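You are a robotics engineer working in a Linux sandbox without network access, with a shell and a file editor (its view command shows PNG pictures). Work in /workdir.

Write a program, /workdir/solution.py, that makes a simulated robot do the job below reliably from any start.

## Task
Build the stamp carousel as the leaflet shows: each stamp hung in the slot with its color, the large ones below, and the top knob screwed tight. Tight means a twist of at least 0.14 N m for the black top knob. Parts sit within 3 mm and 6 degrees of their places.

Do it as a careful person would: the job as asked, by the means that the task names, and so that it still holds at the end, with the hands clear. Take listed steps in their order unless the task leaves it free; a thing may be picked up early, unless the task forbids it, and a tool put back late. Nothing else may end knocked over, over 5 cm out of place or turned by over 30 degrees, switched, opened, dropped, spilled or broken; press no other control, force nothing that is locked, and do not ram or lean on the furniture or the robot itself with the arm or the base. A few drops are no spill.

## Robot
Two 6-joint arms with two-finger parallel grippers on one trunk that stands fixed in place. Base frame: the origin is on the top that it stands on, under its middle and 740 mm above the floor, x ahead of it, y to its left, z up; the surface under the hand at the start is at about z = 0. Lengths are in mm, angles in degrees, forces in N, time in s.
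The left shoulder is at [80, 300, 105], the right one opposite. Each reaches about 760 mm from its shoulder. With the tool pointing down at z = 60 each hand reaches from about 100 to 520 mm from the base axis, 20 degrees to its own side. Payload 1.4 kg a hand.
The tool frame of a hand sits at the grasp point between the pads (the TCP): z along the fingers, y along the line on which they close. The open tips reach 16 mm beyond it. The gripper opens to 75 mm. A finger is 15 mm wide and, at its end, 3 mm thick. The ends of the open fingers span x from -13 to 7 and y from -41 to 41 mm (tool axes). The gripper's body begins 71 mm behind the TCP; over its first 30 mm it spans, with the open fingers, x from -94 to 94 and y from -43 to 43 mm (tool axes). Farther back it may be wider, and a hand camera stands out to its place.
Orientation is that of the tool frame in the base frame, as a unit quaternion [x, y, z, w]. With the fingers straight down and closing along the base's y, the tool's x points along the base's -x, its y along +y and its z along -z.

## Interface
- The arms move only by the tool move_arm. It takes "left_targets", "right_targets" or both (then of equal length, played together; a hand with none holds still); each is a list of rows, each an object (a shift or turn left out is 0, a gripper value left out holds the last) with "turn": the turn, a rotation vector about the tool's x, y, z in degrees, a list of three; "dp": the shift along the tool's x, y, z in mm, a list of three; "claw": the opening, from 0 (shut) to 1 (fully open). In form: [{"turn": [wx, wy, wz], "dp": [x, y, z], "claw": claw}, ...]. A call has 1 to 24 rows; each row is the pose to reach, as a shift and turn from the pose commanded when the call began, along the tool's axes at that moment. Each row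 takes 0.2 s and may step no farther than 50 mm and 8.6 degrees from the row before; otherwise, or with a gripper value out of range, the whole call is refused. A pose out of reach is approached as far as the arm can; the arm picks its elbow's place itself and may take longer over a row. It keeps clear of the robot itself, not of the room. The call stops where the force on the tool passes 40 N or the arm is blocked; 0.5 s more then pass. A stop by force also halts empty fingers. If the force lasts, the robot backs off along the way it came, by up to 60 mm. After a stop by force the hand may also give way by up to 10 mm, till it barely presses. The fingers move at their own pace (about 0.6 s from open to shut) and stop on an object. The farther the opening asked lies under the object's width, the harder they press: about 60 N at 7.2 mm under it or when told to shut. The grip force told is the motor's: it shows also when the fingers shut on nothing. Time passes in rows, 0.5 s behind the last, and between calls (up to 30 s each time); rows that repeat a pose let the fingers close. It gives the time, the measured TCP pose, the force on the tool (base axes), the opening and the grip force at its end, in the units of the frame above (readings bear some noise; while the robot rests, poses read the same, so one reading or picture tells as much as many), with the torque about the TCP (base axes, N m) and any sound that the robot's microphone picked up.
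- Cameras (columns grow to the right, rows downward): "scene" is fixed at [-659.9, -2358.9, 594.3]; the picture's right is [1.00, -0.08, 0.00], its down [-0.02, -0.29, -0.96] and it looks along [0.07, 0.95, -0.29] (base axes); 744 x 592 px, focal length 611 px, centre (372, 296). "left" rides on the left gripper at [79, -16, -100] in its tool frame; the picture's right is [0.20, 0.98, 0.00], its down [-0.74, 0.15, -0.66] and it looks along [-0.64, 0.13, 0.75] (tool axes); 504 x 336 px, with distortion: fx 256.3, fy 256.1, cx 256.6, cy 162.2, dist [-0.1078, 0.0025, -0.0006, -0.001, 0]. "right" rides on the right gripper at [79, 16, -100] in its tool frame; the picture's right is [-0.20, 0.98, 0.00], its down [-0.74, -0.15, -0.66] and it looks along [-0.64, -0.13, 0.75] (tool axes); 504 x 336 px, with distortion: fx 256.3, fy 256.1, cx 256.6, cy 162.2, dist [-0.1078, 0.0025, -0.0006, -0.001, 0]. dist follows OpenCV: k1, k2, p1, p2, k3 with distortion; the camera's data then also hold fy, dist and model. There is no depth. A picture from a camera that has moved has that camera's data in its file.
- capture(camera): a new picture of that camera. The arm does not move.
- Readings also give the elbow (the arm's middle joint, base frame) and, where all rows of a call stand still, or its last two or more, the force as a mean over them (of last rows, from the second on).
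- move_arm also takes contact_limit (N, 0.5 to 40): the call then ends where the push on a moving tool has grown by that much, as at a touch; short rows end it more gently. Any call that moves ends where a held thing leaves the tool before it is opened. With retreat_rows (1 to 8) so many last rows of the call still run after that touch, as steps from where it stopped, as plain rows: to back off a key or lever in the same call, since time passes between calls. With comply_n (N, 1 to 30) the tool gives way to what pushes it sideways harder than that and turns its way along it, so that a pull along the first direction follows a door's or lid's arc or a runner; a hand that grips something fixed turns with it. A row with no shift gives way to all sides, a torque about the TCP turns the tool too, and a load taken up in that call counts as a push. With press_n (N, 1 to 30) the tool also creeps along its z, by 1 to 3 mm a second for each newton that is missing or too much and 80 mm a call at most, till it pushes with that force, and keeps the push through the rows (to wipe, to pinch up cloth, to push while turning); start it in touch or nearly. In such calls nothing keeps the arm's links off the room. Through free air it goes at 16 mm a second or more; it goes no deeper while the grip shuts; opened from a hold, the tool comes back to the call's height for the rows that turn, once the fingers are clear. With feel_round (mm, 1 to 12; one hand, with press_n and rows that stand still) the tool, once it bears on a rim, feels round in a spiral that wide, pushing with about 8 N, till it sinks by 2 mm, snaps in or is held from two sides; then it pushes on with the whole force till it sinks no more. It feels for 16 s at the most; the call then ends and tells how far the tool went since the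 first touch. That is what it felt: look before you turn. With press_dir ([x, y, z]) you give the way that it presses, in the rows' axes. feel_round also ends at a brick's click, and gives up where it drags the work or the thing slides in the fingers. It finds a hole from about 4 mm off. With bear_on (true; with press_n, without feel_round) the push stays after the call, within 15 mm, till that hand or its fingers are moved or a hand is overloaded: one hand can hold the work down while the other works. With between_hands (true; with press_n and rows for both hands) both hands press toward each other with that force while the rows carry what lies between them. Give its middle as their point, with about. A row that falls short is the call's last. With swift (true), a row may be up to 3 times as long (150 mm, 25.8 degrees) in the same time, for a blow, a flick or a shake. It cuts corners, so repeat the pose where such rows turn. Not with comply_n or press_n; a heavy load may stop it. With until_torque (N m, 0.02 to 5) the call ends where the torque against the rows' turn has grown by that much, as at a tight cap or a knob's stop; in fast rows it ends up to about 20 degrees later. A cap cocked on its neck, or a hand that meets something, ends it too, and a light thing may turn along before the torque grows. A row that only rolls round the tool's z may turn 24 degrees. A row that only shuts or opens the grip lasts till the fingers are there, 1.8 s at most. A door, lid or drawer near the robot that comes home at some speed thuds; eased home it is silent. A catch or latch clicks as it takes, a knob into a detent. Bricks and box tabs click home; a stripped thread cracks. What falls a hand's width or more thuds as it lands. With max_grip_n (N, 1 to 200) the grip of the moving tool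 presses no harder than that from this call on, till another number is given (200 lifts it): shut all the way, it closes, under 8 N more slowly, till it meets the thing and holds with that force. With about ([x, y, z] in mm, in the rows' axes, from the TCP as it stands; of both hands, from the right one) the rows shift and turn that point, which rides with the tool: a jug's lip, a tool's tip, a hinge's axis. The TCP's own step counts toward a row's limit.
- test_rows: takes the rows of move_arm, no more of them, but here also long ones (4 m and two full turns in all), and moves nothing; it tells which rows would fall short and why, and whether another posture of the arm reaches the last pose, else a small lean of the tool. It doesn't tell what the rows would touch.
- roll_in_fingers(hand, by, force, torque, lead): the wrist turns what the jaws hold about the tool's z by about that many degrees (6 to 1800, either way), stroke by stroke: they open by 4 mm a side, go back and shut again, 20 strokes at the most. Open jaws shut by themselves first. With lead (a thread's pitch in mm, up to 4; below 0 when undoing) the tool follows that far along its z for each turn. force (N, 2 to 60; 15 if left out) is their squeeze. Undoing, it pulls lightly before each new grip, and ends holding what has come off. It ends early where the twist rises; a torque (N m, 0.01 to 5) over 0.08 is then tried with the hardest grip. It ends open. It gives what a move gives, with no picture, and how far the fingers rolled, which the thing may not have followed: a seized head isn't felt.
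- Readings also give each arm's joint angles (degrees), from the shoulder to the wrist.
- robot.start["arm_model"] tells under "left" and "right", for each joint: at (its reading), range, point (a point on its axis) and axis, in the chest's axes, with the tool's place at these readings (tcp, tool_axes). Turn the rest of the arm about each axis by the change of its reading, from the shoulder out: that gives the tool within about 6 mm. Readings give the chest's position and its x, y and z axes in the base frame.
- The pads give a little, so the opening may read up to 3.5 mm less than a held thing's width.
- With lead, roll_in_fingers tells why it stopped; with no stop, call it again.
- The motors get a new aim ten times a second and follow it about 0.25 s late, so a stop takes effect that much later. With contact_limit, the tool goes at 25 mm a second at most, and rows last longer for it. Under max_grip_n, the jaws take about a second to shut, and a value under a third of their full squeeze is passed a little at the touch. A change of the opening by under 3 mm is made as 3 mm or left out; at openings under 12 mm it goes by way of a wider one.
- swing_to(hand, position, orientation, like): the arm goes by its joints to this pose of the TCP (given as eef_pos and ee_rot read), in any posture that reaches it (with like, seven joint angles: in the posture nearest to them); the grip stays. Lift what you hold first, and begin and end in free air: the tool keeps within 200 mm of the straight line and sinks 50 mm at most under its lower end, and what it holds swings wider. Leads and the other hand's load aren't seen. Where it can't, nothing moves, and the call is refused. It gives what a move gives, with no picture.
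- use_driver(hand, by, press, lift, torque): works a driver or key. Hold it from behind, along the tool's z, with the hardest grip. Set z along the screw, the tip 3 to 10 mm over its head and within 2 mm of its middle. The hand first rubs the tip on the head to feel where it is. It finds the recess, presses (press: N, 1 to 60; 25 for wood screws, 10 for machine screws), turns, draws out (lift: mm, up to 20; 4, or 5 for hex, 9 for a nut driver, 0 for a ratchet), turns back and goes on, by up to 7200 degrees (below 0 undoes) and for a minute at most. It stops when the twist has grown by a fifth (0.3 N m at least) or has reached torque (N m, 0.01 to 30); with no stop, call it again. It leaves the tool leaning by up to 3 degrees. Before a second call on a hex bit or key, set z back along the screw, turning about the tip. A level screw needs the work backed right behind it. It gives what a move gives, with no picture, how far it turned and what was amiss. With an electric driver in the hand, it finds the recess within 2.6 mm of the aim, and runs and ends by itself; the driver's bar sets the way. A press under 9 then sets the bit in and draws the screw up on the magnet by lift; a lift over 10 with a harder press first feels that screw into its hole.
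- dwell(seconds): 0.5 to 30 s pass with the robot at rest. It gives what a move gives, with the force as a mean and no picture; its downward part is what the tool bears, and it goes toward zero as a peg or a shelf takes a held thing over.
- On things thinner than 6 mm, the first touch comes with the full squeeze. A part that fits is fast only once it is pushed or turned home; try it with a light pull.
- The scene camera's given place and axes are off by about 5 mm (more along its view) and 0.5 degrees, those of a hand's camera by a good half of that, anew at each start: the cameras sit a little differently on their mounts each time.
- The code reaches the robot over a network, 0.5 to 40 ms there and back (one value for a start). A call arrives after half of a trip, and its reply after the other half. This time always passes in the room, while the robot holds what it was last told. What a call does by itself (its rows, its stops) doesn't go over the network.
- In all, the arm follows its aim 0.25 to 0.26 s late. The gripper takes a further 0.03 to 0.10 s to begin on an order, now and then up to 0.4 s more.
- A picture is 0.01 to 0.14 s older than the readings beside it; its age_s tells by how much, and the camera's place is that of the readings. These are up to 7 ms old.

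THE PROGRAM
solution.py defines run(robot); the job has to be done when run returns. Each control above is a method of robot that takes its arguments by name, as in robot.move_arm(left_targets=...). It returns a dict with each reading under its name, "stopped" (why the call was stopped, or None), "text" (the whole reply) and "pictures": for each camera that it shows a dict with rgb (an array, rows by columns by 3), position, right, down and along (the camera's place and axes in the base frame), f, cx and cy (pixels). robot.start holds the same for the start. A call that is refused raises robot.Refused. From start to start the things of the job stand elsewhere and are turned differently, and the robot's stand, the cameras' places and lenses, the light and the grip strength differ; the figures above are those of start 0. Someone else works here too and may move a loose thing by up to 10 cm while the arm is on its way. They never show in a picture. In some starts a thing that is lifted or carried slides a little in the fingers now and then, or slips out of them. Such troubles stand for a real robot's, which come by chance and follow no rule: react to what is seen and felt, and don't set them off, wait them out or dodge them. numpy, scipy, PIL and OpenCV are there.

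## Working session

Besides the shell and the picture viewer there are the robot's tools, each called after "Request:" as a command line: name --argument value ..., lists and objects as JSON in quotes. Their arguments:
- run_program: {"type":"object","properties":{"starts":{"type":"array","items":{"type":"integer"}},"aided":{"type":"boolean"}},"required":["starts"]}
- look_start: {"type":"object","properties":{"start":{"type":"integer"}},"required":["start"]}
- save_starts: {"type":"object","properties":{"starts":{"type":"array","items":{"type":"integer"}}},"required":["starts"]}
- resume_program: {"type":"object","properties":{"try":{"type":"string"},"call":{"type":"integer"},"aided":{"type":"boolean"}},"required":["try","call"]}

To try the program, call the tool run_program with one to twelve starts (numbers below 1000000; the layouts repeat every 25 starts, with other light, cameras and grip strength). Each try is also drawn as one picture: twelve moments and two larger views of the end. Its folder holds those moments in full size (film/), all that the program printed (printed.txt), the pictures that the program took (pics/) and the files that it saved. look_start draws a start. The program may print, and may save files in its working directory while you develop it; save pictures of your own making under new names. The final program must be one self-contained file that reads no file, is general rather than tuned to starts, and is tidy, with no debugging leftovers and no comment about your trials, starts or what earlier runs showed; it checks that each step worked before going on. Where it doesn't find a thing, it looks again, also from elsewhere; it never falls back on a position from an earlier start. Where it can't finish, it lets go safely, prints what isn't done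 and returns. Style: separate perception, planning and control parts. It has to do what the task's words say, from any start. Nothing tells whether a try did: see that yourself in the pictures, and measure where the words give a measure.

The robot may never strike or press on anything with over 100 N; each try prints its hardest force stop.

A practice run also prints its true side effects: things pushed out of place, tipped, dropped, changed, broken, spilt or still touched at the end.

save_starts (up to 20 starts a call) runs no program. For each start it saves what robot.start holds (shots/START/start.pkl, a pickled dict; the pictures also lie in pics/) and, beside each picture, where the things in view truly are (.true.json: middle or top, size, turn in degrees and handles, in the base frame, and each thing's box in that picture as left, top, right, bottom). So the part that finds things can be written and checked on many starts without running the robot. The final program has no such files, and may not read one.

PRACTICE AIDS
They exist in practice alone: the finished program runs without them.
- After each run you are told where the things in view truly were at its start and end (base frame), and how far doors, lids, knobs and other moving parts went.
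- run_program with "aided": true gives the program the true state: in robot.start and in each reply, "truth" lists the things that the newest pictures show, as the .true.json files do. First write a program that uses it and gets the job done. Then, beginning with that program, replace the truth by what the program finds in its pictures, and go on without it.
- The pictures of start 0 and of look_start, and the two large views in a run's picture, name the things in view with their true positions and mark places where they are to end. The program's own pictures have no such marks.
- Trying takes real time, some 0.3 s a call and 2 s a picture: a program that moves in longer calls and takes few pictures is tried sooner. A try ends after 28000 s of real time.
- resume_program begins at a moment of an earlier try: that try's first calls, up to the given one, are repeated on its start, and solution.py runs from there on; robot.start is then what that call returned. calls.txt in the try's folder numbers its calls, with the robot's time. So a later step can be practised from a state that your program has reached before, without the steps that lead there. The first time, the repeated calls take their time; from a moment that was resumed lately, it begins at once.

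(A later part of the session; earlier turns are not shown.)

```bash
cd /workdir; cat src/l_skills.py
```

```text
# ======================================================================================
# Control: what the hands can do. Each skill checks its result and raises Trouble otherwise.
# ======================================================================================

class Hands:
    """Moving, looking, taking and leaving."""

    def __init__(self, robot):
        self.robot, self.scene = robot, Scene()
        self.arms = {hand: Arm(robot, hand, model) for hand, model in self.scene.map.models.items()}
        self.planner, self.active = Planner(self.scene, self.arms), None

    def look(self, arm, reply=None):
        picture = (reply or self.robot.capture(camera=arm.hand))["pictures"][arm.hand]
        return View(picture, arm.model, arm.joints, arm.sense, arm.opening)

    def drive(self, arm, joints, end):
        if arm is not self.active:
            self.active = arm
            arm.synchronize()
        route = self.planner.route(arm, joints) if joint_room(joints) > 0.5 else None
        if route is None:
            raise Trouble("no clear way")
        arm.follow(route, end=end)

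    def park(self, arm):
        if abs(arm.joints - parked(arm.hand)).max() > 6:
            self.drive(arm, parked(arm.hand), "roughly")

    def travel(self, arm, tool, end="rest"):
        """Brings the tool to a pose through free air, with the other arm out of the way."""
        self.park(self.arms[OTHER[arm.hand]])
        self.planner.last = (arm.hand, tool)
        self.drive(arm, arm.model.joints(tool), end)

    def look_from(self, hand, tool):
        arm = self.arms[hand]
        if arm.opening > 2 * SHUT:
            arm.grip(SHUT)
        self.travel(arm, tool, "roughly")
        return self.look(arm)

    def look_closely(self, point, facing=None):
        """A close picture of a point, each time from another side."""
        view = self.look_from(*self.planner.close_look(point, facing))
        self.planner.shun()
        return view

    def has_hold(self, arm, part):
        return abs(arm.opening - GRIPS[part.kind].width) < 3.5

    def close_on(self, arm, part, pose):
        """Grips the part that is at this pose."""
        grip = GRIPS[part.kind]
        arm.grip(0, grip.force)
        if not self.has_hold(arm, part):
            arm.grip(grip.narrow_opening)
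            raise Trouble(f"the fingers missed the {part}")
        offset = inverse(arm.pose) @ pose
        part.place = Attached(arm, shifted(offset, apply(offset, [grip.height * UP])[0] * [0, -1, 0]))
        part.fitted, arm.friction.payload = False, grip.weight

    def look_at_held(self, arm, part, shape=None):
        """A picture in which the part's seat in the fingers has been measured anew."""
        view = self.look(arm)
        if not self.has_hold(arm, part):
            raise Trouble(f"the {part} left the fingers")
        self.scene.measure_held(view, part, shape)
        return view

    def release(self, arm, opening):
        self.scene.settle(self.scene.held_by(arm))
        arm.friction.payload = 0.0
        arm.grip(opening)

    def notice_loss(self, arm):
        """Tells whether the arm has just lost what it held."""
        part = self.scene.held_by(arm)
        if part and not self.has_hold(arm, part):
            self.release(arm, GRIPS[part.kind].narrow_opening)
            return True
        return False

    @contextmanager
    def way_out(self, arm, *poses):
        """Leaves a narrow place through these poses if something goes wrong in it."""
        try:
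            yield
        except Trouble:
            if self.notice_loss(arm):
                poses = [shifted(arm.pose, max(poses[-1][2, 3] - arm.pose[2, 3], 15) * UP)]
            arm.slide(*poses, end="roughly")
            raise

    def look_down_way(self, arm, tool, way):
        """Looks at the table under the tool's pose from as high on the way up as shows it."""
        slant, rise = WAYS[way][:2]
        poses = lifted(tool, slant, np.linspace(rise, min(rise, 27), 4))
        sights = apply(inverse(poses @ arm.model.mount), [tool[:3, 3] * [1, 1, 0]])[:, 0]
        arm.slide(poses[np.argmax(np.r_[-sights[:-1, 1] < 0.56 * sights[:-1, 2], True])], speed=20)
        return self.look(arm)

    def confirm(self, view, part):
        """The pose of a resting part in this picture; if it is not there, it is sought in it."""
        self.scene.review(view, skip=part)
        pose = part.pose if view.model.hides(view.joints, part.centre) else self.scene.measure(view, part)
        if pose is None:
            part.lost = not self.scene.refind([view], part, 125, 0.66)
            raise Trouble(f"the {part} is not where it was")
        return pose

    def confirm_from_elsewhere(self, part):
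        """Checks on a part that the taking arm will hide from its own camera, if any hand can see it."""
        try:
            view = self.look_closely(part.centre)
        except Trouble:
            return
        self.confirm(view, part)

    def take(self, step):
        arm, part = self.arms[step.hand], step.part
        slant, rise = WAYS[step.way][:2]
        if arm.model.hides(arm.model.joints(lifted(step.pose @ step.grasp, slant, np.array([20, rise]))), part.centre).any():
            self.confirm_from_elsewhere(part)
        arm.grip(GRIPS[part.kind].opening)
        self.travel(arm, lifted(step.pose @ step.grasp, slant, rise), "roughly")
        pose = self.confirm(self.look_down_way(arm, step.pose @ step.grasp, step.way), part)
        if gap(pose, step.pose)[1] > 25:
            raise Trouble(f"the {part} faces another way")
        tool = pose @ step.grasp
        self.planner.last = (arm.hand, tool)
        part.taken.append((arm.hand, step.grasp))
        with self.way_out(arm, lifted(tool, slant, rise)):
            arm.assure(lifted(tool, slant, rise * DOWN_AND_UP))
            arm.slide(lifted(tool, slant, min(rise, 20)), tool)
            if gap(arm.pose, tool)[0] > 2:
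                arm.slide(tool)
            if gap(arm.pose, tool)[0] > (8 if part.lying else 4.5):
                raise Trouble(f"the fingers did not get round the {part}")
            self.close_on(arm, part, pose)
            arm.slide(lifted(tool, slant, rise), speed=16, end="roughly")
        self.look_at_held(arm, part)

    def leave(self, step):
        arm, part = self.arms[step.hand], step.part
        slant, rise = WAYS[step.way][:2]
        self.travel(arm, lifted(step.pose @ step.grasp, slant, rise), "roughly")
        self.scene.review(self.look_at_held(arm, part))
        if self.scene.is_taken(step.pose[:3, 3], room=part.shape.radius + 4):
            raise Trouble("the place is not free")
        tool = min((step.pose @ turn @ inverse(part.place.offset) for turn in standing(0, 0, 0, [0, 180])),
                   key=lambda tool: gap(tool, arm.pose)[1])
        self.planner.last = (arm.hand, tool)
        with self.way_out(arm, lifted(tool, slant, rise)):
            arm.assure(lifted(tool, slant, rise * DOWN_AND_UP))
            arm.slide(lifted(tool, slant, rise), lifted(tool, slant, 8), speed=16, end="roughly")
            arm.slide(shifted(tool, -2 * UP), speed=4, end="touch")
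            if part.pose[2, 3] > step.pose[2, 3] + 3:
                raise Trouble(f"the {part} did not come down to the table")
            self.release(arm, GRIPS[part.kind].opening)
            self.confirm(self.look_down_way(arm, tool, step.way), part)
        arm.slide(lifted(tool, slant, rise), speed=20, end="roughly")


class Fitter(Hands):
    """Putting parts on the post, hanging stamps and screwing the knob."""

    def __init__(self, robot):
        super().__init__(robot)
        self.post_shifts = {hand: np.zeros(2) for hand in SIDES}

    def feel_for_post(self, arm, part, tool_at):
        """Stirs the part lightly on the post's tip, each time where the post is likeliest, until it slips on."""
        spots = self.scene.pose[:2, 3] + self.post_shifts[arm.hand] + table_grid((-9, 9.1), (-9, 9.1), 0.5)[..., :2]
        odds = (1 + np.sum((spots - spots.mean((0, 1))) ** 2, -1) / 5) ** -1.5
        spiral = (direction(np.arange(0, 721, 45)) * np.linspace(0, 4, 17)[:, None] + 2.5 * arm.behind)[:, :2]
        for attempt in range(24):
            spot = spots[least(-cv2.GaussianBlur(odds, (0, 0), 2))]
            arm.slide(tool_at(spot, POST_TOP + 8), tool_at(spot, POST_TOP + 3), speed=5)
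            tried = part.pose[:2, 3]
            arm.slide(tool_at(spot, POST_TOP), *(tool_at(spot + shift, POST_TOP - 6) for shift in spiral),
                      tool_at(spot + spiral[0], POST_TOP - 9), speed=2.5, end="push")
            caught = part.pose[2, 3] < POST_TOP - 1.2 and self.is_caught(arm, part)
            if caught and (part.kind != "knob" or self.takes_thread(arm, part)):
                self.post_shifts[arm.hand] = part.pose[:2, 3] - self.scene.pose[:2, 3]
                return
            odds *= 1 - 0.65 * np.exp(-np.sum((spots - tried) ** 2, -1) / 5)
            arm.slide(tool_at(spot, POST_TOP + 8), speed=5, end="touch")
            self.look_at_held(arm, part)
        raise Trouble(f"the {part} did not go on the post")

    def is_caught(self, arm, part):
        """Whether the post keeps the part from being moved sideways."""
        middle, reached = arm.pose, []
        for shift in (6, -6):
            arm.slide(middle @ standing(0, shift), speed=4, end="push")
            reached.append(part.pose[:3, 3])
        arm.slide(shifted(middle, np.mean(reached, 0) - (middle @ part.place.offset)[:3, 3]), speed=4, end="touch")
        return np.linalg.norm(reached[0] - reached[1]) < 6

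    def takes_thread(self, arm, knob):
        """Gives the knob a first turn; tells whether the thread then holds it against a light pull."""
        self.screw(arm, knob, knob.pose, -55, 5)
        start = arm.pose
        arm.slide(shifted(start, 7 * UP), speed=3, end="push")
        arm.relax()
        return arm.pose[2, 3] - start[2, 3] < 3.5

    def lower(self, arm, part, lowest):
        """Leads a part down the post. Lest it jam, the hand keeps a little behind, and more so after a jam."""
        goal, jams = shifted(arm.pose, arm.behind), 0
        while jams < 3:
            height = part.pose[2, 3]
            drop = min(height - lowest + 1, 12 + POST_TOP - height, 45)
            goal[2, 3] = arm.pose[2, 3] - drop
            arm.slide(goal, speed=7, end="touch")
            miss = arm.pose[:3, 3] - goal[:3, 3]
            if miss[2] > 7:
                jams += 1
                goal = shifted(goal, arm.behind * (-3 if jams == 2 else 1) + (miss[2] + 4) * UP)
                arm.slide(goal, speed=5, end="touch")
            elif height - drop < lowest:
                return
            else:
                goal = shifted(goal, miss / 2)

    def thread(self, step):
        arm, part, yaw, lowest = self.arms[step.hand], step.part, yaw_of(step.pose), step.pose[2, 3]

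        def tool_at(spot, height):
            return standing(*spot, height, yaw) @ inverse(part.place.offset)

        self.travel(arm, tool_at(self.scene.pose[:2, 3], POST_HOVER))
        self.look_at_held(arm, part)
        above = arm.pose
        with self.way_out(arm, above):
            self.feel_for_post(arm, part, tool_at)
            if part.kind == "knob":
                above = shifted(arm.pose, 25 * UP)
            else:
                self.lower(arm, part, lowest)
                self.look_at_held(arm, part)
                if part.pose[2, 3] > min(lowest + 15, POST_TOP - 8):
                    raise Trouble(f"the {part} sticks on the post")
            self.release(arm, GRIPS[part.kind].opening)
            if part.kind not in WHEELS:
                part.fitted = self.scene.measure_threaded(self.look(arm), part)
        arm.slide(above, speed=20, end="roughly")

    def inspect(self, part):
        """Looks whether a part that was let go on the post sits at its place."""
        for attempt in range(3):
            view = self.look_closely(part.centre)
            part.fitted = (self.scene.measure_wheel if part.kind in WHEELS else self.scene.measure_threaded)(view, part)
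            if part.fitted:
                return
        part.lost = True
        raise Trouble(f"the {part} is not on the post")

    def slot_tool(self, stamp, out, up):
        """The tool's pose at which the held stamp is that far out of its slot and above its seat."""
        return self.scene.seat_of(stamp, out, up) @ inverse(stamp.place.offset)

    def look_at_slot(self, arm, stamp, out, up):
        """The twist from its seat to the stamp that is held about there, as a new picture shows them."""
        wheel = self.scene.wheel_for(stamp)
        view = self.look_at_held(arm, stamp, hung_shape(wheel.kind, out, up))
        if not self.scene.measure_wheel(view, wheel) and out > 0:
            raise Trouble("the wheel is not to be seen")
        return self.scene.miss_of(stamp)

    def hang(self, step):
        arm = self.arms[step.hand]
        self.travel(arm, self.slot_tool(step.part, *SLOT_HOVER), "roughly")
        self.insert(arm, step.part)

    def insert(self, arm, stamp):
        """Lines a held stamp up at the mouth of its slot, where all of it can be seen, and hangs it."""
        play = neck_play(self.scene.wheel_for(stamp).kind)
        with self.way_out(arm, self.slot_tool(stamp, *SLOT_HOVER)):
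            for attempt in range(4):
                arm.slide(self.slot_tool(stamp, SLOT_MOUTH, play))
                miss = self.look_at_slot(arm, stamp, SLOT_MOUTH, play)
                if stamp.reversed:
                    stamp.note_label(0)
                    raise Trouble(f"the label of the {stamp} faces inward")
                if abs(miss[0]) > 25 or abs(miss[5]) > 30:
                    raise Trouble(f"the slot of the {stamp} is elsewhere")
                if abs(miss[0]) < 4 and abs(miss[5]) < 8:
                    break
        with self.way_out(arm, self.slot_tool(stamp, SLOT_MOUTH, play), self.slot_tool(stamp, *SLOT_HOVER)):
            arm.slide(*(self.slot_tool(stamp, *where) for where in ((SLOT_MOUTH - 8, play), (5, play), SLOT_END)),
                      speed=5, end="touch")
        self.seat(arm, stamp)

    def seat(self, arm, stamp):
        """Sets down a stamp that is held over the end of its slot, and looks how it hangs."""
        play = neck_play(self.scene.wheel_for(stamp).kind)
        with self.way_out(arm, *(self.slot_tool(stamp, *where) for where in ((5, play), (SLOT_MOUTH, play), SLOT_HOVER))):
            miss = self.look_at_slot(arm, stamp, *SLOT_END)
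            if abs(miss[0]) > 5 or abs(miss[1]) > 9:
                raise Trouble(f"the {stamp} is not in its slot")
            arm.slide(self.slot_tool(stamp, SLOT_END[0], 3), self.slot_tool(stamp, SLOT_END[0], 0), speed=3, end="touch")
        self.release(arm, GRIPS[stamp.kind].narrow_opening)
        arm.slide(shifted(arm.pose, 28 * UP), end="roughly")
        try:
            view = self.look_from(*self.planner.side_look(stamp))
        except Trouble:
            view = self.look(arm)
        self.check_hung(view, stamp)

    def check_hung(self, view, stamp):
        """Tells whether the picture shows a stamp in its slot, and notes if it hangs well there."""
        seen = self.scene.measure_wheel(view, self.scene.wheel_for(stamp)) and self.scene.measure_hung(view, stamp)
        miss = self.scene.miss_of(stamp)
        straight = max(-miss[1] / 1.9, abs(miss[5]) / 3.6) < 1 + 0.15 * stamp.reseated
        stamp.fitted = seen and straight and not stamp.reversed
        return seen

    def turn(self, step):
        """Takes hold of a hanging stamp, leads the wheel round by it, and hangs it anew."""
        arm, stamp, wheel = self.arms[step.hand], step.part, self.scene.wheel_for(step.part)

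        def grasp():
            return frame(self.scene.seat_of(stamp)[:3, :3], stamp.pose[:3, 3]) @ step.grasp

        arm.grip(GRIPS[stamp.kind].narrow_opening)
        self.travel(arm, shifted(grasp(), 28 * UP))
        if not self.check_hung(self.look(arm), stamp):
            stamp.lost = not any(self.check_hung(self.look_closely(stamp.centre), stamp) for attempt in range(2))
            raise Trouble(f"the {stamp} was not to be seen in its slot")
        if stamp.fitted and not step.angle:
            return
        stamp.reseated += not step.angle
        with self.way_out(arm, shifted(grasp(), 28 * UP)):
            arm.slide(shifted(grasp(), 20 * UP), grasp())
            self.close_on(arm, stamp, stamp.pose)
        post, angles = self.scene.pose, np.linspace(0, step.angle, int(abs(step.angle) / 5) + 1)
        turns = post @ standing(0, 0, 0, angles) @ inverse(post)
        arc = turns @ self.slot_tool(stamp, *SLOT_LEAD) if step.angle else ()
        try:
            arm.slide(*arc, turns[-1] @ self.slot_tool(stamp, *SLOT_END), speed=12, end="touch")
        finally:
            turned_by = heading(stamp.centre - post[:3, 3]) - self.planner.slot_heading(stamp)
            wheel.place.offset = standing(0, 0, 0, turned_by) @ wheel.place.offset
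            free = self.planner.has_passage(arm.hand, wheel, self.planner.slot_heading(stamp))
            (self.insert if free else self.seat)(arm, stamp)

    def screw(self, arm, knob, pose, angle, pace):
        """Turns the knob held at this pose, pace degrees a row; tells the angle made and if it resisted."""
        start, before = inverse(knob.place.offset), yaw_of(knob.pose)
        angles = np.linspace(0, angle, int(abs(angle) / pace) + 2)[1:]
        poses = standing(*pose[:2, 3], pose[2, 3] - 1 + PITCH * angles / 360, before + angles) @ start
        try:
            arm.push_through(arm.joints_along(poses), until_torque=0.17)
            resisted = False
        except Stopped:
            resisted = True
        return wrap(yaw_of(knob.pose) - before), resisted

    def twist_harder(self, arm, knob, idle):
        """Leans on the knob in small steps; tells the torque beyond that of turning it freely."""
        start, torque = knob.pose, 0.0
        for angle in np.arange(1.5, 16, 1.5):
            arm.push_through(arm.joints_along((start @ standing(0, 0, 0, -angle) @ inverse(knob.place.offset))[None]))
            torque = max(torque, arm.torque - idle)
            if torque > 0.25:
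                break
        return torque

    def tighten(self, knob):
        """Screws the knob down stroke by stroke until it resists with more than the torque asked for."""
        step, grip = self.planner.stroke(knob), GRIPS["knob"]
        if step.cost == np.inf:
            raise Trouble("no hand can turn the knob")
        arm, idle = self.arms[step.hand], []
        arm.grip(grip.narrow_opening)
        self.travel(arm, shifted(standing(*knob.pose[:3, 3]) @ step.grasp, 28 * UP), "roughly")
        arm.slide(standing(*knob.pose[:3, 3]) @ step.grasp)
        while not knob.tight and len(idle) < 70:
            with self.way_out(arm, shifted(arm.pose, 28 * UP)):
                if not self.scene.measure_threaded(self.look(arm), knob):
                    knob.fitted = False
                    raise Trouble("the knob is not to be seen")
                pose = standing(*knob.pose[:3, 3])
                arm.slide(pose @ step.grasp)
                self.close_on(arm, knob, pose)
                try:
                    pace = 7 if pose[2, 3] > SEATS["knob"] + 3 else 3
                    angle, resisted = self.screw(arm, knob, pose, step.angle, pace)
                    if resisted and self.has_hold(arm, knob):
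                        torque = self.twist_harder(arm, knob, np.median(idle or [0.14]))
                        knob.tight = torque > 0.19 and pose[2, 3] < SEATS["knob"] + 3
                    idle.append(arm.torque if not resisted else np.median(idle or [0.14]))
                    arm.relax()
                finally:
                    self.release(arm, grip.narrow_opening)
                    knob.fitted = True
            if not knob.tight:
                arm.slide(*pose @ standing(0, 0, 0, np.linspace(angle, 0, 12)) @ step.grasp, speed=38)
        arm.slide(shifted(arm.pose, 28 * UP), end="roughly")
```

```bash
cd /workdir; cat src/m_job.py; cat dev/w3.py dev/w6.py
```

```text
# ======================================================================================
# The job
# ======================================================================================

class Unfinished(Exception):
    """The job cannot go on."""


class Job(Fitter):
    LOOSE_KINDS = [kind for kind in SHAPES if kind not in WHEELS and kind != "foot"]

    def __init__(self, robot):
        super().__init__(robot)
        self.lenses = {hand: self.look(arm, robot.start) for hand, arm in self.arms.items()}
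        self.focus = None

    @property
    def stretch(self):
        """The range of y in which the kit may lie."""
        return self.scene.pose[1, 3] + np.array([-450, 560]) if self.scene.one("foot") else (-700, 1100)

    def raise_hands(self):
        for arm in self.arms.values():
            arm.synchronize()
            place = arm.pose[:3, 3]
            arm.slide(tool_pose([*place[:2], 265], heading(place - arm.model.base[:3, 3]), 33), speed=25, end="roughly")

    def look_over(self, hand, points, need, most):
        """Pictures from above that show the points as often as is needed, and the need that is left."""
        space, views = self.planner.space(hand, floor=POST_TOP + 7), []
        chosen, need = choose_lookouts(space, self.lenses[hand], points, need, most)
        for joints in chosen:
            with suppress(Trouble):
                views.append(self.look_from(hand, space.model.tool(joints)))
        return views, need

    def look_round(self, views):
        """Adds pictures of the whole table from above, and finds the wheels and the foot on the way."""
        points = table_grid((20, 545), (-700, 1100), 26).reshape(-1, 3) + 20 * UP
        reach = {hand: np.linalg.norm(points - arm_base(hand)[:3, 3], axis=1) for hand in SIDES}
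        needs = {hand: np.where(points[:, 1] * side > -60, 2.5, 1.0) * (reach[hand] > 70) * (reach[hand] < 740)
                 for hand, side in SIDES.items()}
        for hand in list(SIDES) * 3:
            need, (low, high) = needs[hand], self.stretch
            need *= (points[:, 1] > low) & (points[:, 1] < high)
            wheels = [wheel.centre for wheel in self.scene.parts if wheel.kind in WHEELS and wheel.resting]
            if hand not in self.planner.hands:
                need += sum(4.0 * (np.linalg.norm(points - wheel, axis=1) < 90) for wheel in wheels)
            new, needs[hand] = self.look_over(hand, points, need, 6)
            views += new
            self.scene.find_wheels(new)
            self.scene.discover(views, ["foot"], self.stretch, 0.66)

    def find_missing(self, views):
        """Finds the parts in these pictures, with a close look wherever one may be."""
        visited = []
        for attempt in range(9):
            leads = self.scene.discover(views, self.LOOSE_KINDS, self.stretch, 0.7)
            leads = [lead for lead in leads if all(np.linalg.norm(lead - old) > 45 for old in visited)]
            if not self.scene.missing() or not leads:
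                break
            visited.append(leads[0])
            for side in range(2):
                with suppress(Trouble):
                    views.append(self.look_closely(leads[0] + 30 * UP))
                    self.scene.review(views[-1])
        self.scene.discover(views, self.LOOSE_KINDS, self.stretch, 0.58)

    def survey(self, views):
        for attempt in range(2):
            self.look_round(views)
            if self.scene.one("foot"):
                self.find_missing(views)
            if not self.scene.missing():
                break
        if not all(self.scene.one(kind) for kind in ("foot", *WHEELS)):
            raise Unfinished("the foot and both wheels were not all found")
        self.scene.read_colors(views)

    def begin(self):
        views = list(self.lenses.values())
        self.scene.find_wheels(views)
        self.raise_hands()
        self.survey(views)

    def read_label(self, stamp):
        stamp.inspected += 1
        view = self.look_closely(stamp.pose[:3, 3] + 12 * UP, stamp.pose[:3, 1])
        self.confirm(view, stamp)

    def search(self, part):
        """Looks for a lost part around the place where it was last known: from above, closely, then everywhere."""
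        centre, views = part.pose[:3, 3] * [1, 1, 0] + 20 * UP, []
        points = centre + table_grid((-150, 151), (-150, 151), 25).reshape(-1, 3)
        for hand in sorted(self.planner.hands, key=lambda hand: gap(arm_base(hand), part.pose)[0]):
            for view in self.look_over(hand, points, 2.5, 3)[0]:
                views.append(view)
                self.scene.review(view)
            if self.scene.refind(views, part, 220, 0.7):
                return
        for shift in [np.zeros(3)] * 2 + list(circle(110, count=5)):
            with suppress(Trouble):
                views.append(self.look_closely(centre + shift))
                self.scene.review(views[-1])
                if self.scene.refind(views[-2:], part, 240, 0.66):
                    return
        self.look_round(views)
        if not self.scene.refind(views, part, 500, 0.66):
            part.abandoned = True
            raise Trouble(f"the {part} was not found")

    def advance(self, parts, plan):
        """Does the next thing that one of these parts needs; plan chooses among those on the table."""
        for held in filter(None, map(self.scene.held_by, self.arms.values())):
            step = plan([held]) if held in parts else Step(np.inf)
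            return self.perform(step if step.cost < np.inf else self.planner.clear_away([held]))
        for part in parts:
            self.focus = part
            if part.lost:
                return self.search(part)
            if part.lying:
                parts, plan = [part], self.planner.clear_away
                break
            if not part.resting:
                return self.perform(self.planner.reseat(part)) if part.kind in STAMPS else self.inspect(part)
            if part.kind in STAMPS and part.label < 0.6 and part.inspected < 3:
                return self.read_label(part)
        step = plan(parts)
        if step.cost == np.inf:
            step = self.planner.make_way(parts[0])
            parts[0].abandoned = step.cost == np.inf
        return self.perform(step)

    def perform(self, step):
        if step.cost == np.inf:
            raise Trouble("no hand can do the next step")
        self.focus = step.part
        {"take": self.take, "table": self.leave, "post": self.thread, "slot": self.hang, "turn": self.turn}[step.action](step)

    def persist(self, pending, act, patience):
        """Acts on the parts that pending lists until there are none, and tries again after trouble.
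        A part that keeps giving trouble waits until the others have had their turn."""
        troubles = []
        for attempt in range(5 * patience):
            parts = [part for part in pending() if not part.abandoned]
            parts = [part for part in parts if troubles.count(part) < 6] or parts
            if not parts or len(troubles) > patience:
                return
            try:
                act(parts)
            except Trouble as trouble:
                print(f"Trying again: {trouble}.")
                troubles.append(self.focus)
                self.planner.shun()
                for arm in self.arms.values():
                    self.notice_loss(arm)

    def make_room(self):
        """Moves what stands too near the post, before the large wheel comes over it."""
        def pending():
            return [part for part in self.scene.parts if not part.fitted and part.kind != "large wheel"
                    and (not part.resting or self.planner.in_the_way(part))]

        self.persist(pending, lambda parts: self.advance(parts[:1], self.planner.clear_away), 16)

    def fit(self, kind, plan):
        def pending():
            return [part for part in self.scene.all_of(kind) if not part.fitted]

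        self.persist(pending, lambda parts: self.advance(parts, plan), 12 + 2 * COUNTS[kind])
        if kind in self.scene.missing():
            self.survey([])
        for part in pending():
            part.abandoned = False
        self.persist(pending, lambda parts: self.advance(parts, plan), 14)
        if kind in SEATS and (pending() or kind in self.scene.missing()):
            raise Unfinished(f"the {kind} could not be fitted")

    def build(self):
        self.begin()
        for kind in SEATS:
            if kind == "large wheel":
                self.make_room()
            self.fit(kind, self.planner.thread)
            if kind in CARRIES:
                self.fit(CARRIES[kind], self.planner.hang)
        knob = self.scene.one("knob")
        self.persist(lambda: [knob] * (not knob.tight),
                     lambda parts: self.tighten(knob) if knob.fitted else self.advance(parts, self.planner.thread), 12)

    def finish(self):
        """Puts down what is still held, clears the hands, and tells what is not done."""
        for arm in self.arms.values():
            self.persist(lambda: [part for part in [self.scene.held_by(arm)] if part],
                         lambda parts: self.leave(self.planner.clear_away(parts)), 3)
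        for arm in self.arms.values():
            with suppress(Trouble):
                self.park(arm)
        undone = [f"{part} not fitted" for part in self.scene.parts if not part.fitted]
        undone += [f"{kind} not found" for kind in self.scene.missing()]
        undone += ["knob not tight"] * (not any(part.tight for part in self.scene.parts))
        print("Not done: " + ", ".join(undone) + "." if undone else "The carousel is built and its knob is tight.")


def run(robot):
    job = Job(robot)
    try:
        job.build()
    except (Unfinished, Trouble) as reason:
        print(f"Stopping: {reason}.")
    job.finish()
from c1 import *
import re,time,lib
def cases(count,seed=0):
    rng=np.random.default_rng(seed); C=[]
    for d in sorted(glob.glob('/workdir/runs/05[35]*/trace.txt')):
        for l in open(d):
            m=re.match(r'\[(\d+) .*\] TAKE \w+ (\w+ \w+ stamp|\w+ sleeve) cost',l)
            if m and 'tilt -1' not in l[:0] and os.path.exists(d[:-9]+f'st/{m.group(1)}.pkl'): C.append((d.split('/')[3],int(m.group(1)),m.group(2)))
    for k in rng.permutation(len(C))[:count]:
        run,n,name=C[k]; j=job_at(run,n); S=j.scene; p=next(p for p in S.parts if str(p)==name)
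        if not p.resting: continue
        old=p.pose[:3,3]
        for t in range(30):
            rest=rests_of(p.kind)[2:][rng.integers(len(rests_of(p.kind))-2)]
            at=old*[1,1,0]+direction(rng.uniform(0,360))*rng.uniform(20,70); p.place=Place(standing(*at[:2],0,rng.uniform(0,360))@rest,rest)
            pts=apply(p.pose,p.shape.cloud); sp=j.planner.space('left',[p]); sp.bench.other_work=-np.inf
            hulls=[h for q in S.parts if q is not p and not q.lost for h in q.hulls]
            if Space(sp.model,[column(h) for h in hulls],sp.bench).around(balls(pts[None],0))[0]>0: break
        else: continue
        yield run,n,j,p
def where(j,p):
    c=p.centre; S=j.scene
    return f"c{c[:2].round()} post {np.linalg.norm(c[:2]-S.pose[:2,3]):.0f}{'W' if S.one('large wheel').fitted else ''} base {min(np.linalg.norm(c[:2]-a.model.base[:2,3]) for a in j.arms.values()):.0f} mast {np.linalg.norm(c[:2]):.0f} leaf {S.pose[0,3]+210-c[0]:.0f}"
def alone(j,p):
    """takes with all other loose parts away"""
    S=j.scene; keep=S.parts; S.parts=[q for q in keep if q is p or q.fitted or not q.resting]
    try: return j.planner.takes([p])
    finally: S.parts=keep
if __name__=='__main__':
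    tot=bad=bad2=0; t0=time.time()
    for run,n,j,p in cases(int(sys.argv[1])):
        tot+=1
        if not j.planner.takes([p]):
            bad+=1
            if not alone(j,p): bad2+=1; len(sys.argv)>2 and print(run[-3:],n,str(p)[:12],where(j,p))
    print(tot,bad,bad2,time.time()-t0)
from w5 import *
def grasps(p,tilts,offs,sides,opening):
    rest=p.place.rest
    t=tool_pose(np.zeros(3),np.array([0,180])[:,None],np.array(tilts,float)).reshape(-1,4,4)@frame(position=(-1,0,-11))
    t=(frame(rot(2,np.array(offs,float))[:,None]@rot(0,np.array(sides,float))).reshape(-1,1,4,4)@t).reshape(-1,4,4)
    low=apply(t,np.vstack(finger_hulls(opening)))[...,2].min(-1); mid=apply(rest,[p.shape.middle*UP])[0,2]
    keep=1-low<mid+3.5
    return inverse(rest)@shifted(t,np.maximum(mid,1-low)[:,None]*UP)[keep]
R=[]; T=[-42,-30,-15,0,15,30,42]
for run,n,j,p in hard():
    o=GRIPS[p.kind].opening; no=GRIPS[p.kind].narrow_opening
    R.append([feasible(j,p,grasps(p,*a,op),op) for op in (o,no) for a in ((T,[0],[0]),(T,[0],[-17,0,17]),(T,[-22,0,22],[0]),(T,[-22,0,22],[-17,0,17]),(T,[-30,-15,0,15,30],[-17,0,17]),(T,[-30,-15,0,15,30],[-24,-12,0,12,24]))])
print(len(R),np.sum(R,0).reshape(2,-1))
```

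```bash
cd /workdir; cat src/f_scene.py
```

```text
# ======================================================================================
# Perception: what is known of the parts, kept up to date with every picture
# ======================================================================================

class Part:
    """A part of the kit. label is the evidence that a stamp's label is on its -y side."""

    def __init__(self, kind, place):
        self.kind, self.shape, self.place = kind, SHAPES[kind], place
        self.color, self.dots, self.label = None, None, 0.0
        self.fitted, self.tight, self.lost, self.abandoned = kind == "foot", False, False, False
        self.inspected, self.reseated, self.taken = 0, 0, []

    def __str__(self):
        return self.kind.replace(" ", f" {self.color} ") if self.color else self.kind

    @property
    def pose(self):
        return self.place.pose

    @property
    def centre(self):
        return apply(self.pose, [self.shape.middle * UP])[0]

    @property
    def hulls(self):
        pose = self.pose
        return [apply(pose, points) for points in self.shape.bulk]

    @property
    def resting(self):
        return isinstance(self.place, Place) and not self.lost

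    @property
    def lying(self):
        return self.resting and lean_of(self.pose) > 45

    @property
    def reversed(self):
        """Whether a stamp was seen hanging with its label toward the post."""
        return self.label < -0.5

    def distance(self, points):
        """How far the points are beside the part, seen from above."""
        x, y, radius = column(np.concatenate(self.hulls))[:3]
        return np.linalg.norm(points[..., :2] - [x, y], axis=-1) - radius

    def may_show(self, views, point, tolerance):
        """Whether the pictures have a stamp's color at this point; other parts are not told by color."""
        color = median_color([patch_color(view, point + circle(4, count=6)) for view in views])
        return not self.color or color_distances([color], [self.color])[0, 0] < tolerance

    def note_label(self, evidence):
        """Adds evidence, and turns the stamp's frame round if the label is on the other side."""
        self.label += evidence
        if self.label < 0:
            self.label, half_turn = -self.label, standing(0, 0, 0, 180)
            if isinstance(self.place, Place):
                self.place.rest = self.place.rest @ half_turn
            else:
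                self.place.offset = self.place.offset @ half_turn


class Scene:
    """The parts that were found. Its pose is that of the post, on which the carousel is built."""

    TABLE = (-30, 620)

    def __init__(self):
        self.map, self.parts = Map(), []

    def all_of(self, kind):
        return [part for part in self.parts if part.kind == kind]

    def one(self, kind):
        return next(iter(self.all_of(kind)), None)

    def held_by(self, arm):
        return next((part for part in self.parts if getattr(part.place, "base", None) is arm), None)

    def missing(self):
        return [kind for kind, count in COUNTS.items() if len(self.all_of(kind)) < count]

    @property
    def pose(self):
        return standing(*self.one("foot").pose[:2, 3])

    def wheel_for(self, stamp):
        return next(self.one(wheel) for wheel in CARRIES if CARRIES[wheel] == stamp.kind)

    def seat_of(self, stamp, out=0.0, up=0.0):
        """The pose of a stamp in the slot of its color."""
        wheel = self.wheel_for(stamp)
        return wheel.pose @ slot_pose(wheel.kind, wheel.dots.index(stamp.color) * 360 / len(wheel.dots), out, up)

    def miss_of(self, stamp):
        """The twist from its seat to a stamp, taken at its head: x runs along the rim, y toward the post."""
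        head = standing(0, 0, STAMPS[stamp.kind][3])
        return to_twist(inverse(self.seat_of(stamp) @ head) @ stamp.pose @ head)

    def settle(self, part):
        """Notes where a part that leaves the fingers will come to rest."""
        pose = part.pose
        on_post = inverse(self.pose) @ pose
        if part.kind in SEATS and np.linalg.norm(on_post[:2, 3]) < 8 and pose[2, 3] < POST_TOP + 3:
            height = np.clip(pose[2, 3], SEATS["knob"], KNOB_START) if part.kind == "knob" else SEATS[part.kind]
            part.place = Attached(self, standing(0, 0, height, yaw_of(on_post)))
        elif part.kind in STAMPS and self.wheel_for(part).fitted and np.linalg.norm(self.miss_of(part)[:3]) < 18:
            part.place = Attached(self.wheel_for(part), inverse(self.wheel_for(part).pose) @ self.seat_of(part))
        else:
            rest = min(rests_of(part.kind), key=lambda rest: np.linalg.norm(rest[2, :3] - pose[2, :3]))
            part.place, part.lost = Place(pose, rest), pose[2, 3] > rest[2, 3] + 5

    def unblocked(self, view, pose, middle, ignore=()):
        """The view without the parts that may hide one at this pose."""
        camera, hulls = view.pose, []
        reach = np.linalg.norm(pose[:2, 3] - camera[:2, 3])
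        height = apply(pose, [middle * UP])[0, 2]
        for part in self.parts:
            if part not in ignore and not part.lost:
                nearer = np.linalg.norm(part.pose[:2, 3] - camera[:2, 3]) < reach - 5
                hulls += [hull for hull in part.hulls
                          if hull[:, 2].min() > height - 1.5 or (nearer and hull[:, 2].max() > pose[2, 3] + 6)]
        return view.without([apply(inverse(camera), hull) for hull in hulls])

    def view_of(self, view, part):
        return self.unblocked(view, part.pose, part.shape.middle, [part])

    @staticmethod
    def best_views(views, point, count):
        merits = np.array([sight_quality(view, view.pose[None], point[None], 12)[0, 0]
                           / np.linalg.norm(view.pose[:3, 3] - point) for view in views])
        return [views[index] for index in np.argsort(-merits)[:count] if merits[index] > 3e-4]

    def sight(self, view, part, slack=3.0):
        """Fits a resting part near its place in one picture, and keeps a good fit for the map."""
        pose = inverse(view.pose) @ part.pose
        middle = apply(pose, [part.shape.middle * UP])[0]
        if (not 30 < middle[2] < 700 or np.any(abs(view.project(middle) - view.centre) > 0.6 * view.size)
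                or view.model.hides(view.joints, part.centre)):
            return None
        view = self.view_of(view, part)
        wide = np.clip(slack * view.focal[0] / middle[2], 3, 10)
        fit = fit_shape(view, part.shape, pose, (slack, slack, 1.2, 0.6, 0.6, 5), (wide, 0.7 * wide, 3, 2, 1.5),
                        pivot=inverse(part.place.rest))
        if fit.samples < 25:
            return None
        if fit.support > 0.66:
            self.map.sightings.append(Sighting(view, fit, part.place))
            if part.kind in STAMPS:
                part.note_label(label_evidence(view, part.kind, view.pose @ fit.pose))
        return fit

    def find_wheels(self, views):
        """Wheels show their whole pose in one picture, so the arms are first calibrated on them."""
        grid = table_grid(self.TABLE, (-750, 1100), 5)
        for view, kind in itertools.product(views, WHEELS):
            fit = find_wheel(view, kind, grid)
            if fit and all(wheel.resting and wheel.dots is None for wheel in self.all_of(kind)):
                if not self.one(kind):
                    self.parts.append(Part(kind, Place(view.pose @ fit.pose)))
                wheel = self.one(kind)
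                turn = yaw_of(wheel.pose) - yaw_of(view.pose @ fit.pose)
                pose = fit.pose @ standing(0, 0, 0, turn - wrap(turn, 360 / WHEELS[kind][1]))
                fit = fit_shape(view, wheel.shape, pose, (15, 15, 25, 4, 4, 6), (2, 1.5))
                self.map.sightings.append(Sighting(view, fit, wheel.place))
        self.map.adjust((300, 100, 30, 10, 3, 3))

    def is_taken(self, point, ignore=None, room=6.0):
        return any(part.distance(point) < room for part in self.parts if part.resting and part is not ignore)

    def candidates(self, views, kind, grid, count, sought=None, rest=np.eye(4)):
        """The likeliest places of such a part that no other part explains, with their scores.
        A known part that is sought may touch others or be at its last place, and its color comes first."""
        middle = apply(rest, [SHAPES[kind].middle * UP])[0, 2]
        spots = blob_spots(views, grid, middle, 75 if kind == "foot" else 20)
        spots = [spot for spot in spots if body_room(*spot) > 0.4 * SHAPES[kind].radius]
        if sought:
            spots.sort(key=lambda spot: not sought.may_show(views, spot + middle * UP, 0.6))
            spots.insert(0, sought.centre * [1, 1, 0])
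        spots, found = (spot for spot in spots if not self.is_taken(spot, sought, -5 if sought else 6)), []
        for spot in itertools.islice(spots, count):
            best = [self.unblocked(view, standing(*spot), middle, [sought])
                    for view in self.best_views(views, spot + middle * UP, 3)]
            if best:
                found.append((*trial(best, kind, spot, rest), kind))
        return found

    def discover(self, views, kinds, stretch, least):
        """Adds the missing parts of these kinds that can be found on this stretch of the table.
        Returns the other places at which one may be, the likeliest first."""
        views = [view for view in views if self.map.knows(view.model)]
        grid = table_grid((self.TABLE[0], self.pose[0, 3] + 205) if self.one("foot") else self.TABLE, stretch, 3)
        count = 8 + sum(COUNTS[kind] - len(self.all_of(kind)) for kind in kinds) + 30 * ("foot" in kinds)
        found = [one for kind in kinds if kind in self.missing() for one in self.candidates(views, kind, grid, count)]
        found, new = sorted(found, key=lambda one: -one[0]), []
        for score, place, kind in found:
            if score > least and kind in self.missing() and not self.is_taken(place.pose[:3, 3]):
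                new.append(Part(kind, place))
                self.parts.append(new[-1])
        for view, part in itertools.product(views, new):
            self.sight(view, part, 4)
        self.map.adjust((10, 3))
        leads = [place.pose[:3, 3] for score, place, kind in found if kind in self.missing()]
        return [lead for lead in leads if not self.is_taken(lead)]

    def read_colors(self, views):
        """Names the colors of the stamps and dots that have none yet."""
        for kind in STAMPS:
            new = [stamp for stamp in self.all_of(kind) if not stamp.color]
            free = [name for name in PALETTES[kind] if all(stamp.color != name for stamp in self.all_of(kind))]
            colors = [median_color([handle_color(self.view_of(view, stamp), kind, stamp.pose)
                                    for view in self.best_views(views, stamp.centre, 5)]) for stamp in new]
            for stamp, name in zip(new, name_colors(colors, free) if new else ()):
                stamp.color = name
        for wheel in (part for part in self.parts if part.kind in WHEELS and not part.dots):
            colors = np.array([dot_colors(self.view_of(view, wheel), wheel.kind, wheel.pose)
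                               for view in self.best_views(views, wheel.centre, 7)])
            wheel.dots = name_colors([median_color(dot) for dot in np.swapaxes(colors, 0, 1)], PALETTES[wheel.kind])

    def review(self, view, skip=None):
        """Checks the resting parts against a new picture, and follows those that were moved."""
        fits = {part: self.sight(view, part) for part in self.parts if part.resting and part is not skip}
        self.map.adjust()
        for part, fit in fits.items():
            if fit and fit.support < 0.42 and fit.samples > 40 and (part.color or part.dots or part.kind not in PALETTES):
                self.refind([view], part, 125, 0.7)

    @staticmethod
    def by_dots(view, wheel, pose):
        """The wheel's pose, turned by whole slots so that the dots' colors are in their places."""
        slots = len(wheel.dots)
        distances = color_distances(dot_colors(view, wheel.kind, pose), wheel.dots)
        shift = np.argmin([np.trace(np.roll(distances, -shift, 0)) + 1.2 * (shift > 0) for shift in range(slots)])
        return pose @ standing(0, 0, 0, shift * 360 / slots)

    def refind(self, views, part, reach, least):
        """Looks for a part up to reach from where it was; tells whether it was found."""
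        x, y = part.pose[:2, 3]
        if part.kind in WHEELS:
            grid = table_grid((x - reach - 110, x + reach + 110), (y - reach - 110, y + reach + 110), 5)
            fits = [(view, find_wheel(view, part.kind, grid)) for view in views]
            found = [(fit.support, Place(self.by_dots(view, part, view.pose @ fit.pose))) for view, fit in fits if fit]
        else:
            grid = table_grid((x - reach, x + reach), (y - reach, y + reach), 3)
            found = [one[:2] for rest in rests_of(part.kind)[::2]
                     for one in self.candidates(views, part.kind, grid, int(reach / 20) + 1, part, rest)]
        for score, place in sorted(found, key=lambda one: -one[0]):
            middle = apply(place.pose, [part.shape.middle * UP])[0]
            stray = lean_of(place.pose) > 45 and middle[1] < self.pose[1, 3] + OTHER_WORK
            if score > least - 0.06 * bool(part.color) and part.may_show(views, middle, 0.4) and not stray:
                part.place, part.lost, part.label, part.inspected = place, False, 0.0, 0
                for view in views:
                    self.sight(view, part)
                self.map.adjust()
                return True
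        return False

    def check_yaw(self, view, stamp):
        """Turns a standing stamp on the map if a close picture shows its block clearly better that way."""
        view, pose = self.view_of(view, stamp), inverse(view.pose) @ stamp.pose
        fits = [fit_shape(view, stamp.shape, pose @ turn, (4, 4, 1.2, 0.6, 0.6, 8), (8, 5, 3, 2, 1.5))
                for turn in standing(0, 0, 0, [0, 20, -20, 40, -40, 60, -60, 80, -80])]
        best = max(fits, key=lambda fit: fit.support)
        if best.support > max(0.66, fits[0].support + 0.03) and gap(fits[0].pose, best.pose)[1] > 5:
            stamp.place = Place(view.pose @ best.pose)
            stamp.label *= gap(pose, best.pose)[1] < 40

    def measure(self, view, part):
        """The pose of a resting part as this picture shows it, if it is near its place."""
        if part.kind in STAMPS and not part.lying:
            self.check_yaw(view, part)
        rest, fit = part.place.rest, self.sight(view, part, 4)
        if not fit or fit.support < 0.55:
            return None
        level = view.pose @ fit.pose @ inverse(rest)
        return standing(*level[:3, 3], yaw_of(level)) @ part.place.rest

    def measure_held(self, view, part, shape=None):
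        """Corrects how the part sits in the fingers; tells whether the picture shows it there.
        It can slide, pitch and spin between the jaws, but hardly move across them."""
        shape, hold, back = shape or CLOSE_SHAPES[part.kind], part.place.offset, inverse(view.model.mount)
        tool, stamp = inverse(hold), part.kind in STAMPS
        pivot = standing(0, 0, (tool @ [0, 0, 7, 1])[2], heading(tool[:3, 1]) - 90)
        if stamp:
            view = self.unblocked(view, part.pose, shape.middle, [part, self.wheel_for(part)])
        plain = not stamp or shows_block(view, shape, back @ hold)
        slack, enough = ((2, 0.8, 2, 1, 4, 7), 0.8) if plain else ((1.5, 0.8, 1.5, 0.5, 1, 0.1), 0.6)
        slips = [frame(rot(1, pitch), slide * UP) for pitch, slide in ((0, 0), (8, 0), (-8, 0), (0, -5), (16, -2), (-16, -2))]
        slips += list(standing(0, 0, 0, [16, -16, 34, -34, 56, -56, 80, -80])) * (stamp and plain)
        best = fit_near(view, shape, back @ hold, slack, pivot, slips, enough)
        if best.merit < 0.5:
            return False
        part.place.offset = inverse(back) @ best.pose
        part.label *= gap(hold, part.place.offset)[1] < 40
        if stamp and shape is CLOSE_SHAPES[part.kind]:
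            part.note_label(label_evidence(view, part.kind, view.pose @ best.pose))
        return True

    def measure_wheel(self, view, wheel):
        """Corrects the pose of a wheel on the post; tells whether the picture shows it there."""
        view, back = self.view_of(view, wheel), inverse(view.pose)
        level = self.pose @ standing(0, 0, SEATS[wheel.kind], yaw_of(wheel.pose))
        best = best_fit((fit_shape(view, wheel.shape, back @ level @ standing(0, 0, 0, turn), (2, 2, 1.5, 1, 1, 8),
                                   (8, 5, 3, 2, 1.5), back @ level) for turn in (0, 7, -7, 14, -14, 21, -21, 28)), 0.8)
        if best.merit < (0.62 if best.samples > 50 else 0.8) or best.samples < 35:
            return False
        wheel.place.offset = inverse(self.pose) @ self.by_dots(view, wheel, view.pose @ best.pose)
        return True

    def measure_hung(self, view, stamp):
        """Corrects how a stamp hangs in its slot; tells whether the picture shows it there.
        A clear look at its outer face outweighs what was known of its label."""
        wheel, seat = self.wheel_for(stamp), self.seat_of(stamp)
        view = self.unblocked(view, seat, stamp.shape.middle, [stamp, wheel])
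        shape, pose = hung_shape(wheel.kind), inverse(view.pose) @ seat @ standing(0, 0, 0, self.miss_of(stamp)[5])
        plain = shows_block(view, shape, pose)
        slips = [*standing(0, [0, -5, -10]), *standing(0, 0, 0, [12, -12, 26, -26, 45, -45] * plain)]
        best = fit_near(view, shape, pose, (1, 3, 0.4, 1, 1, 7 if plain else 0.1), standing(0, 0, shape.middle), slips, 0.78)
        if best.merit < 0.48:
            return False
        stamp.place, stamp.lost = Attached(wheel, inverse(wheel.pose) @ view.pose @ best.pose), False
        view = view.without([apply(best.pose, shape.solids[-1].points)])
        stamp.label = min(stamp.label, 2.5) + label_evidence(view, stamp.kind, stamp.pose)
        return True

    def measure_threaded(self, view, part):
        """Corrects the pose of a part on the post; tells whether the picture shows it at its place."""
        fit = fit_shape(self.view_of(view, part), part.shape, inverse(view.pose) @ part.pose, (1, 1, 4, 1, 1, 3),
                        (8, 5, 3, 2, 1.5))
        x, y, z = (inverse(self.pose) @ view.pose @ fit.pose)[:3, 3]
        seated = fit.support > 0.5 and -4.5 < z - SEATS[part.kind] < (12 if part.kind == "knob" else 4.5)
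        if seated:
            part.place.offset = standing(x, y, z)
        return seated
```

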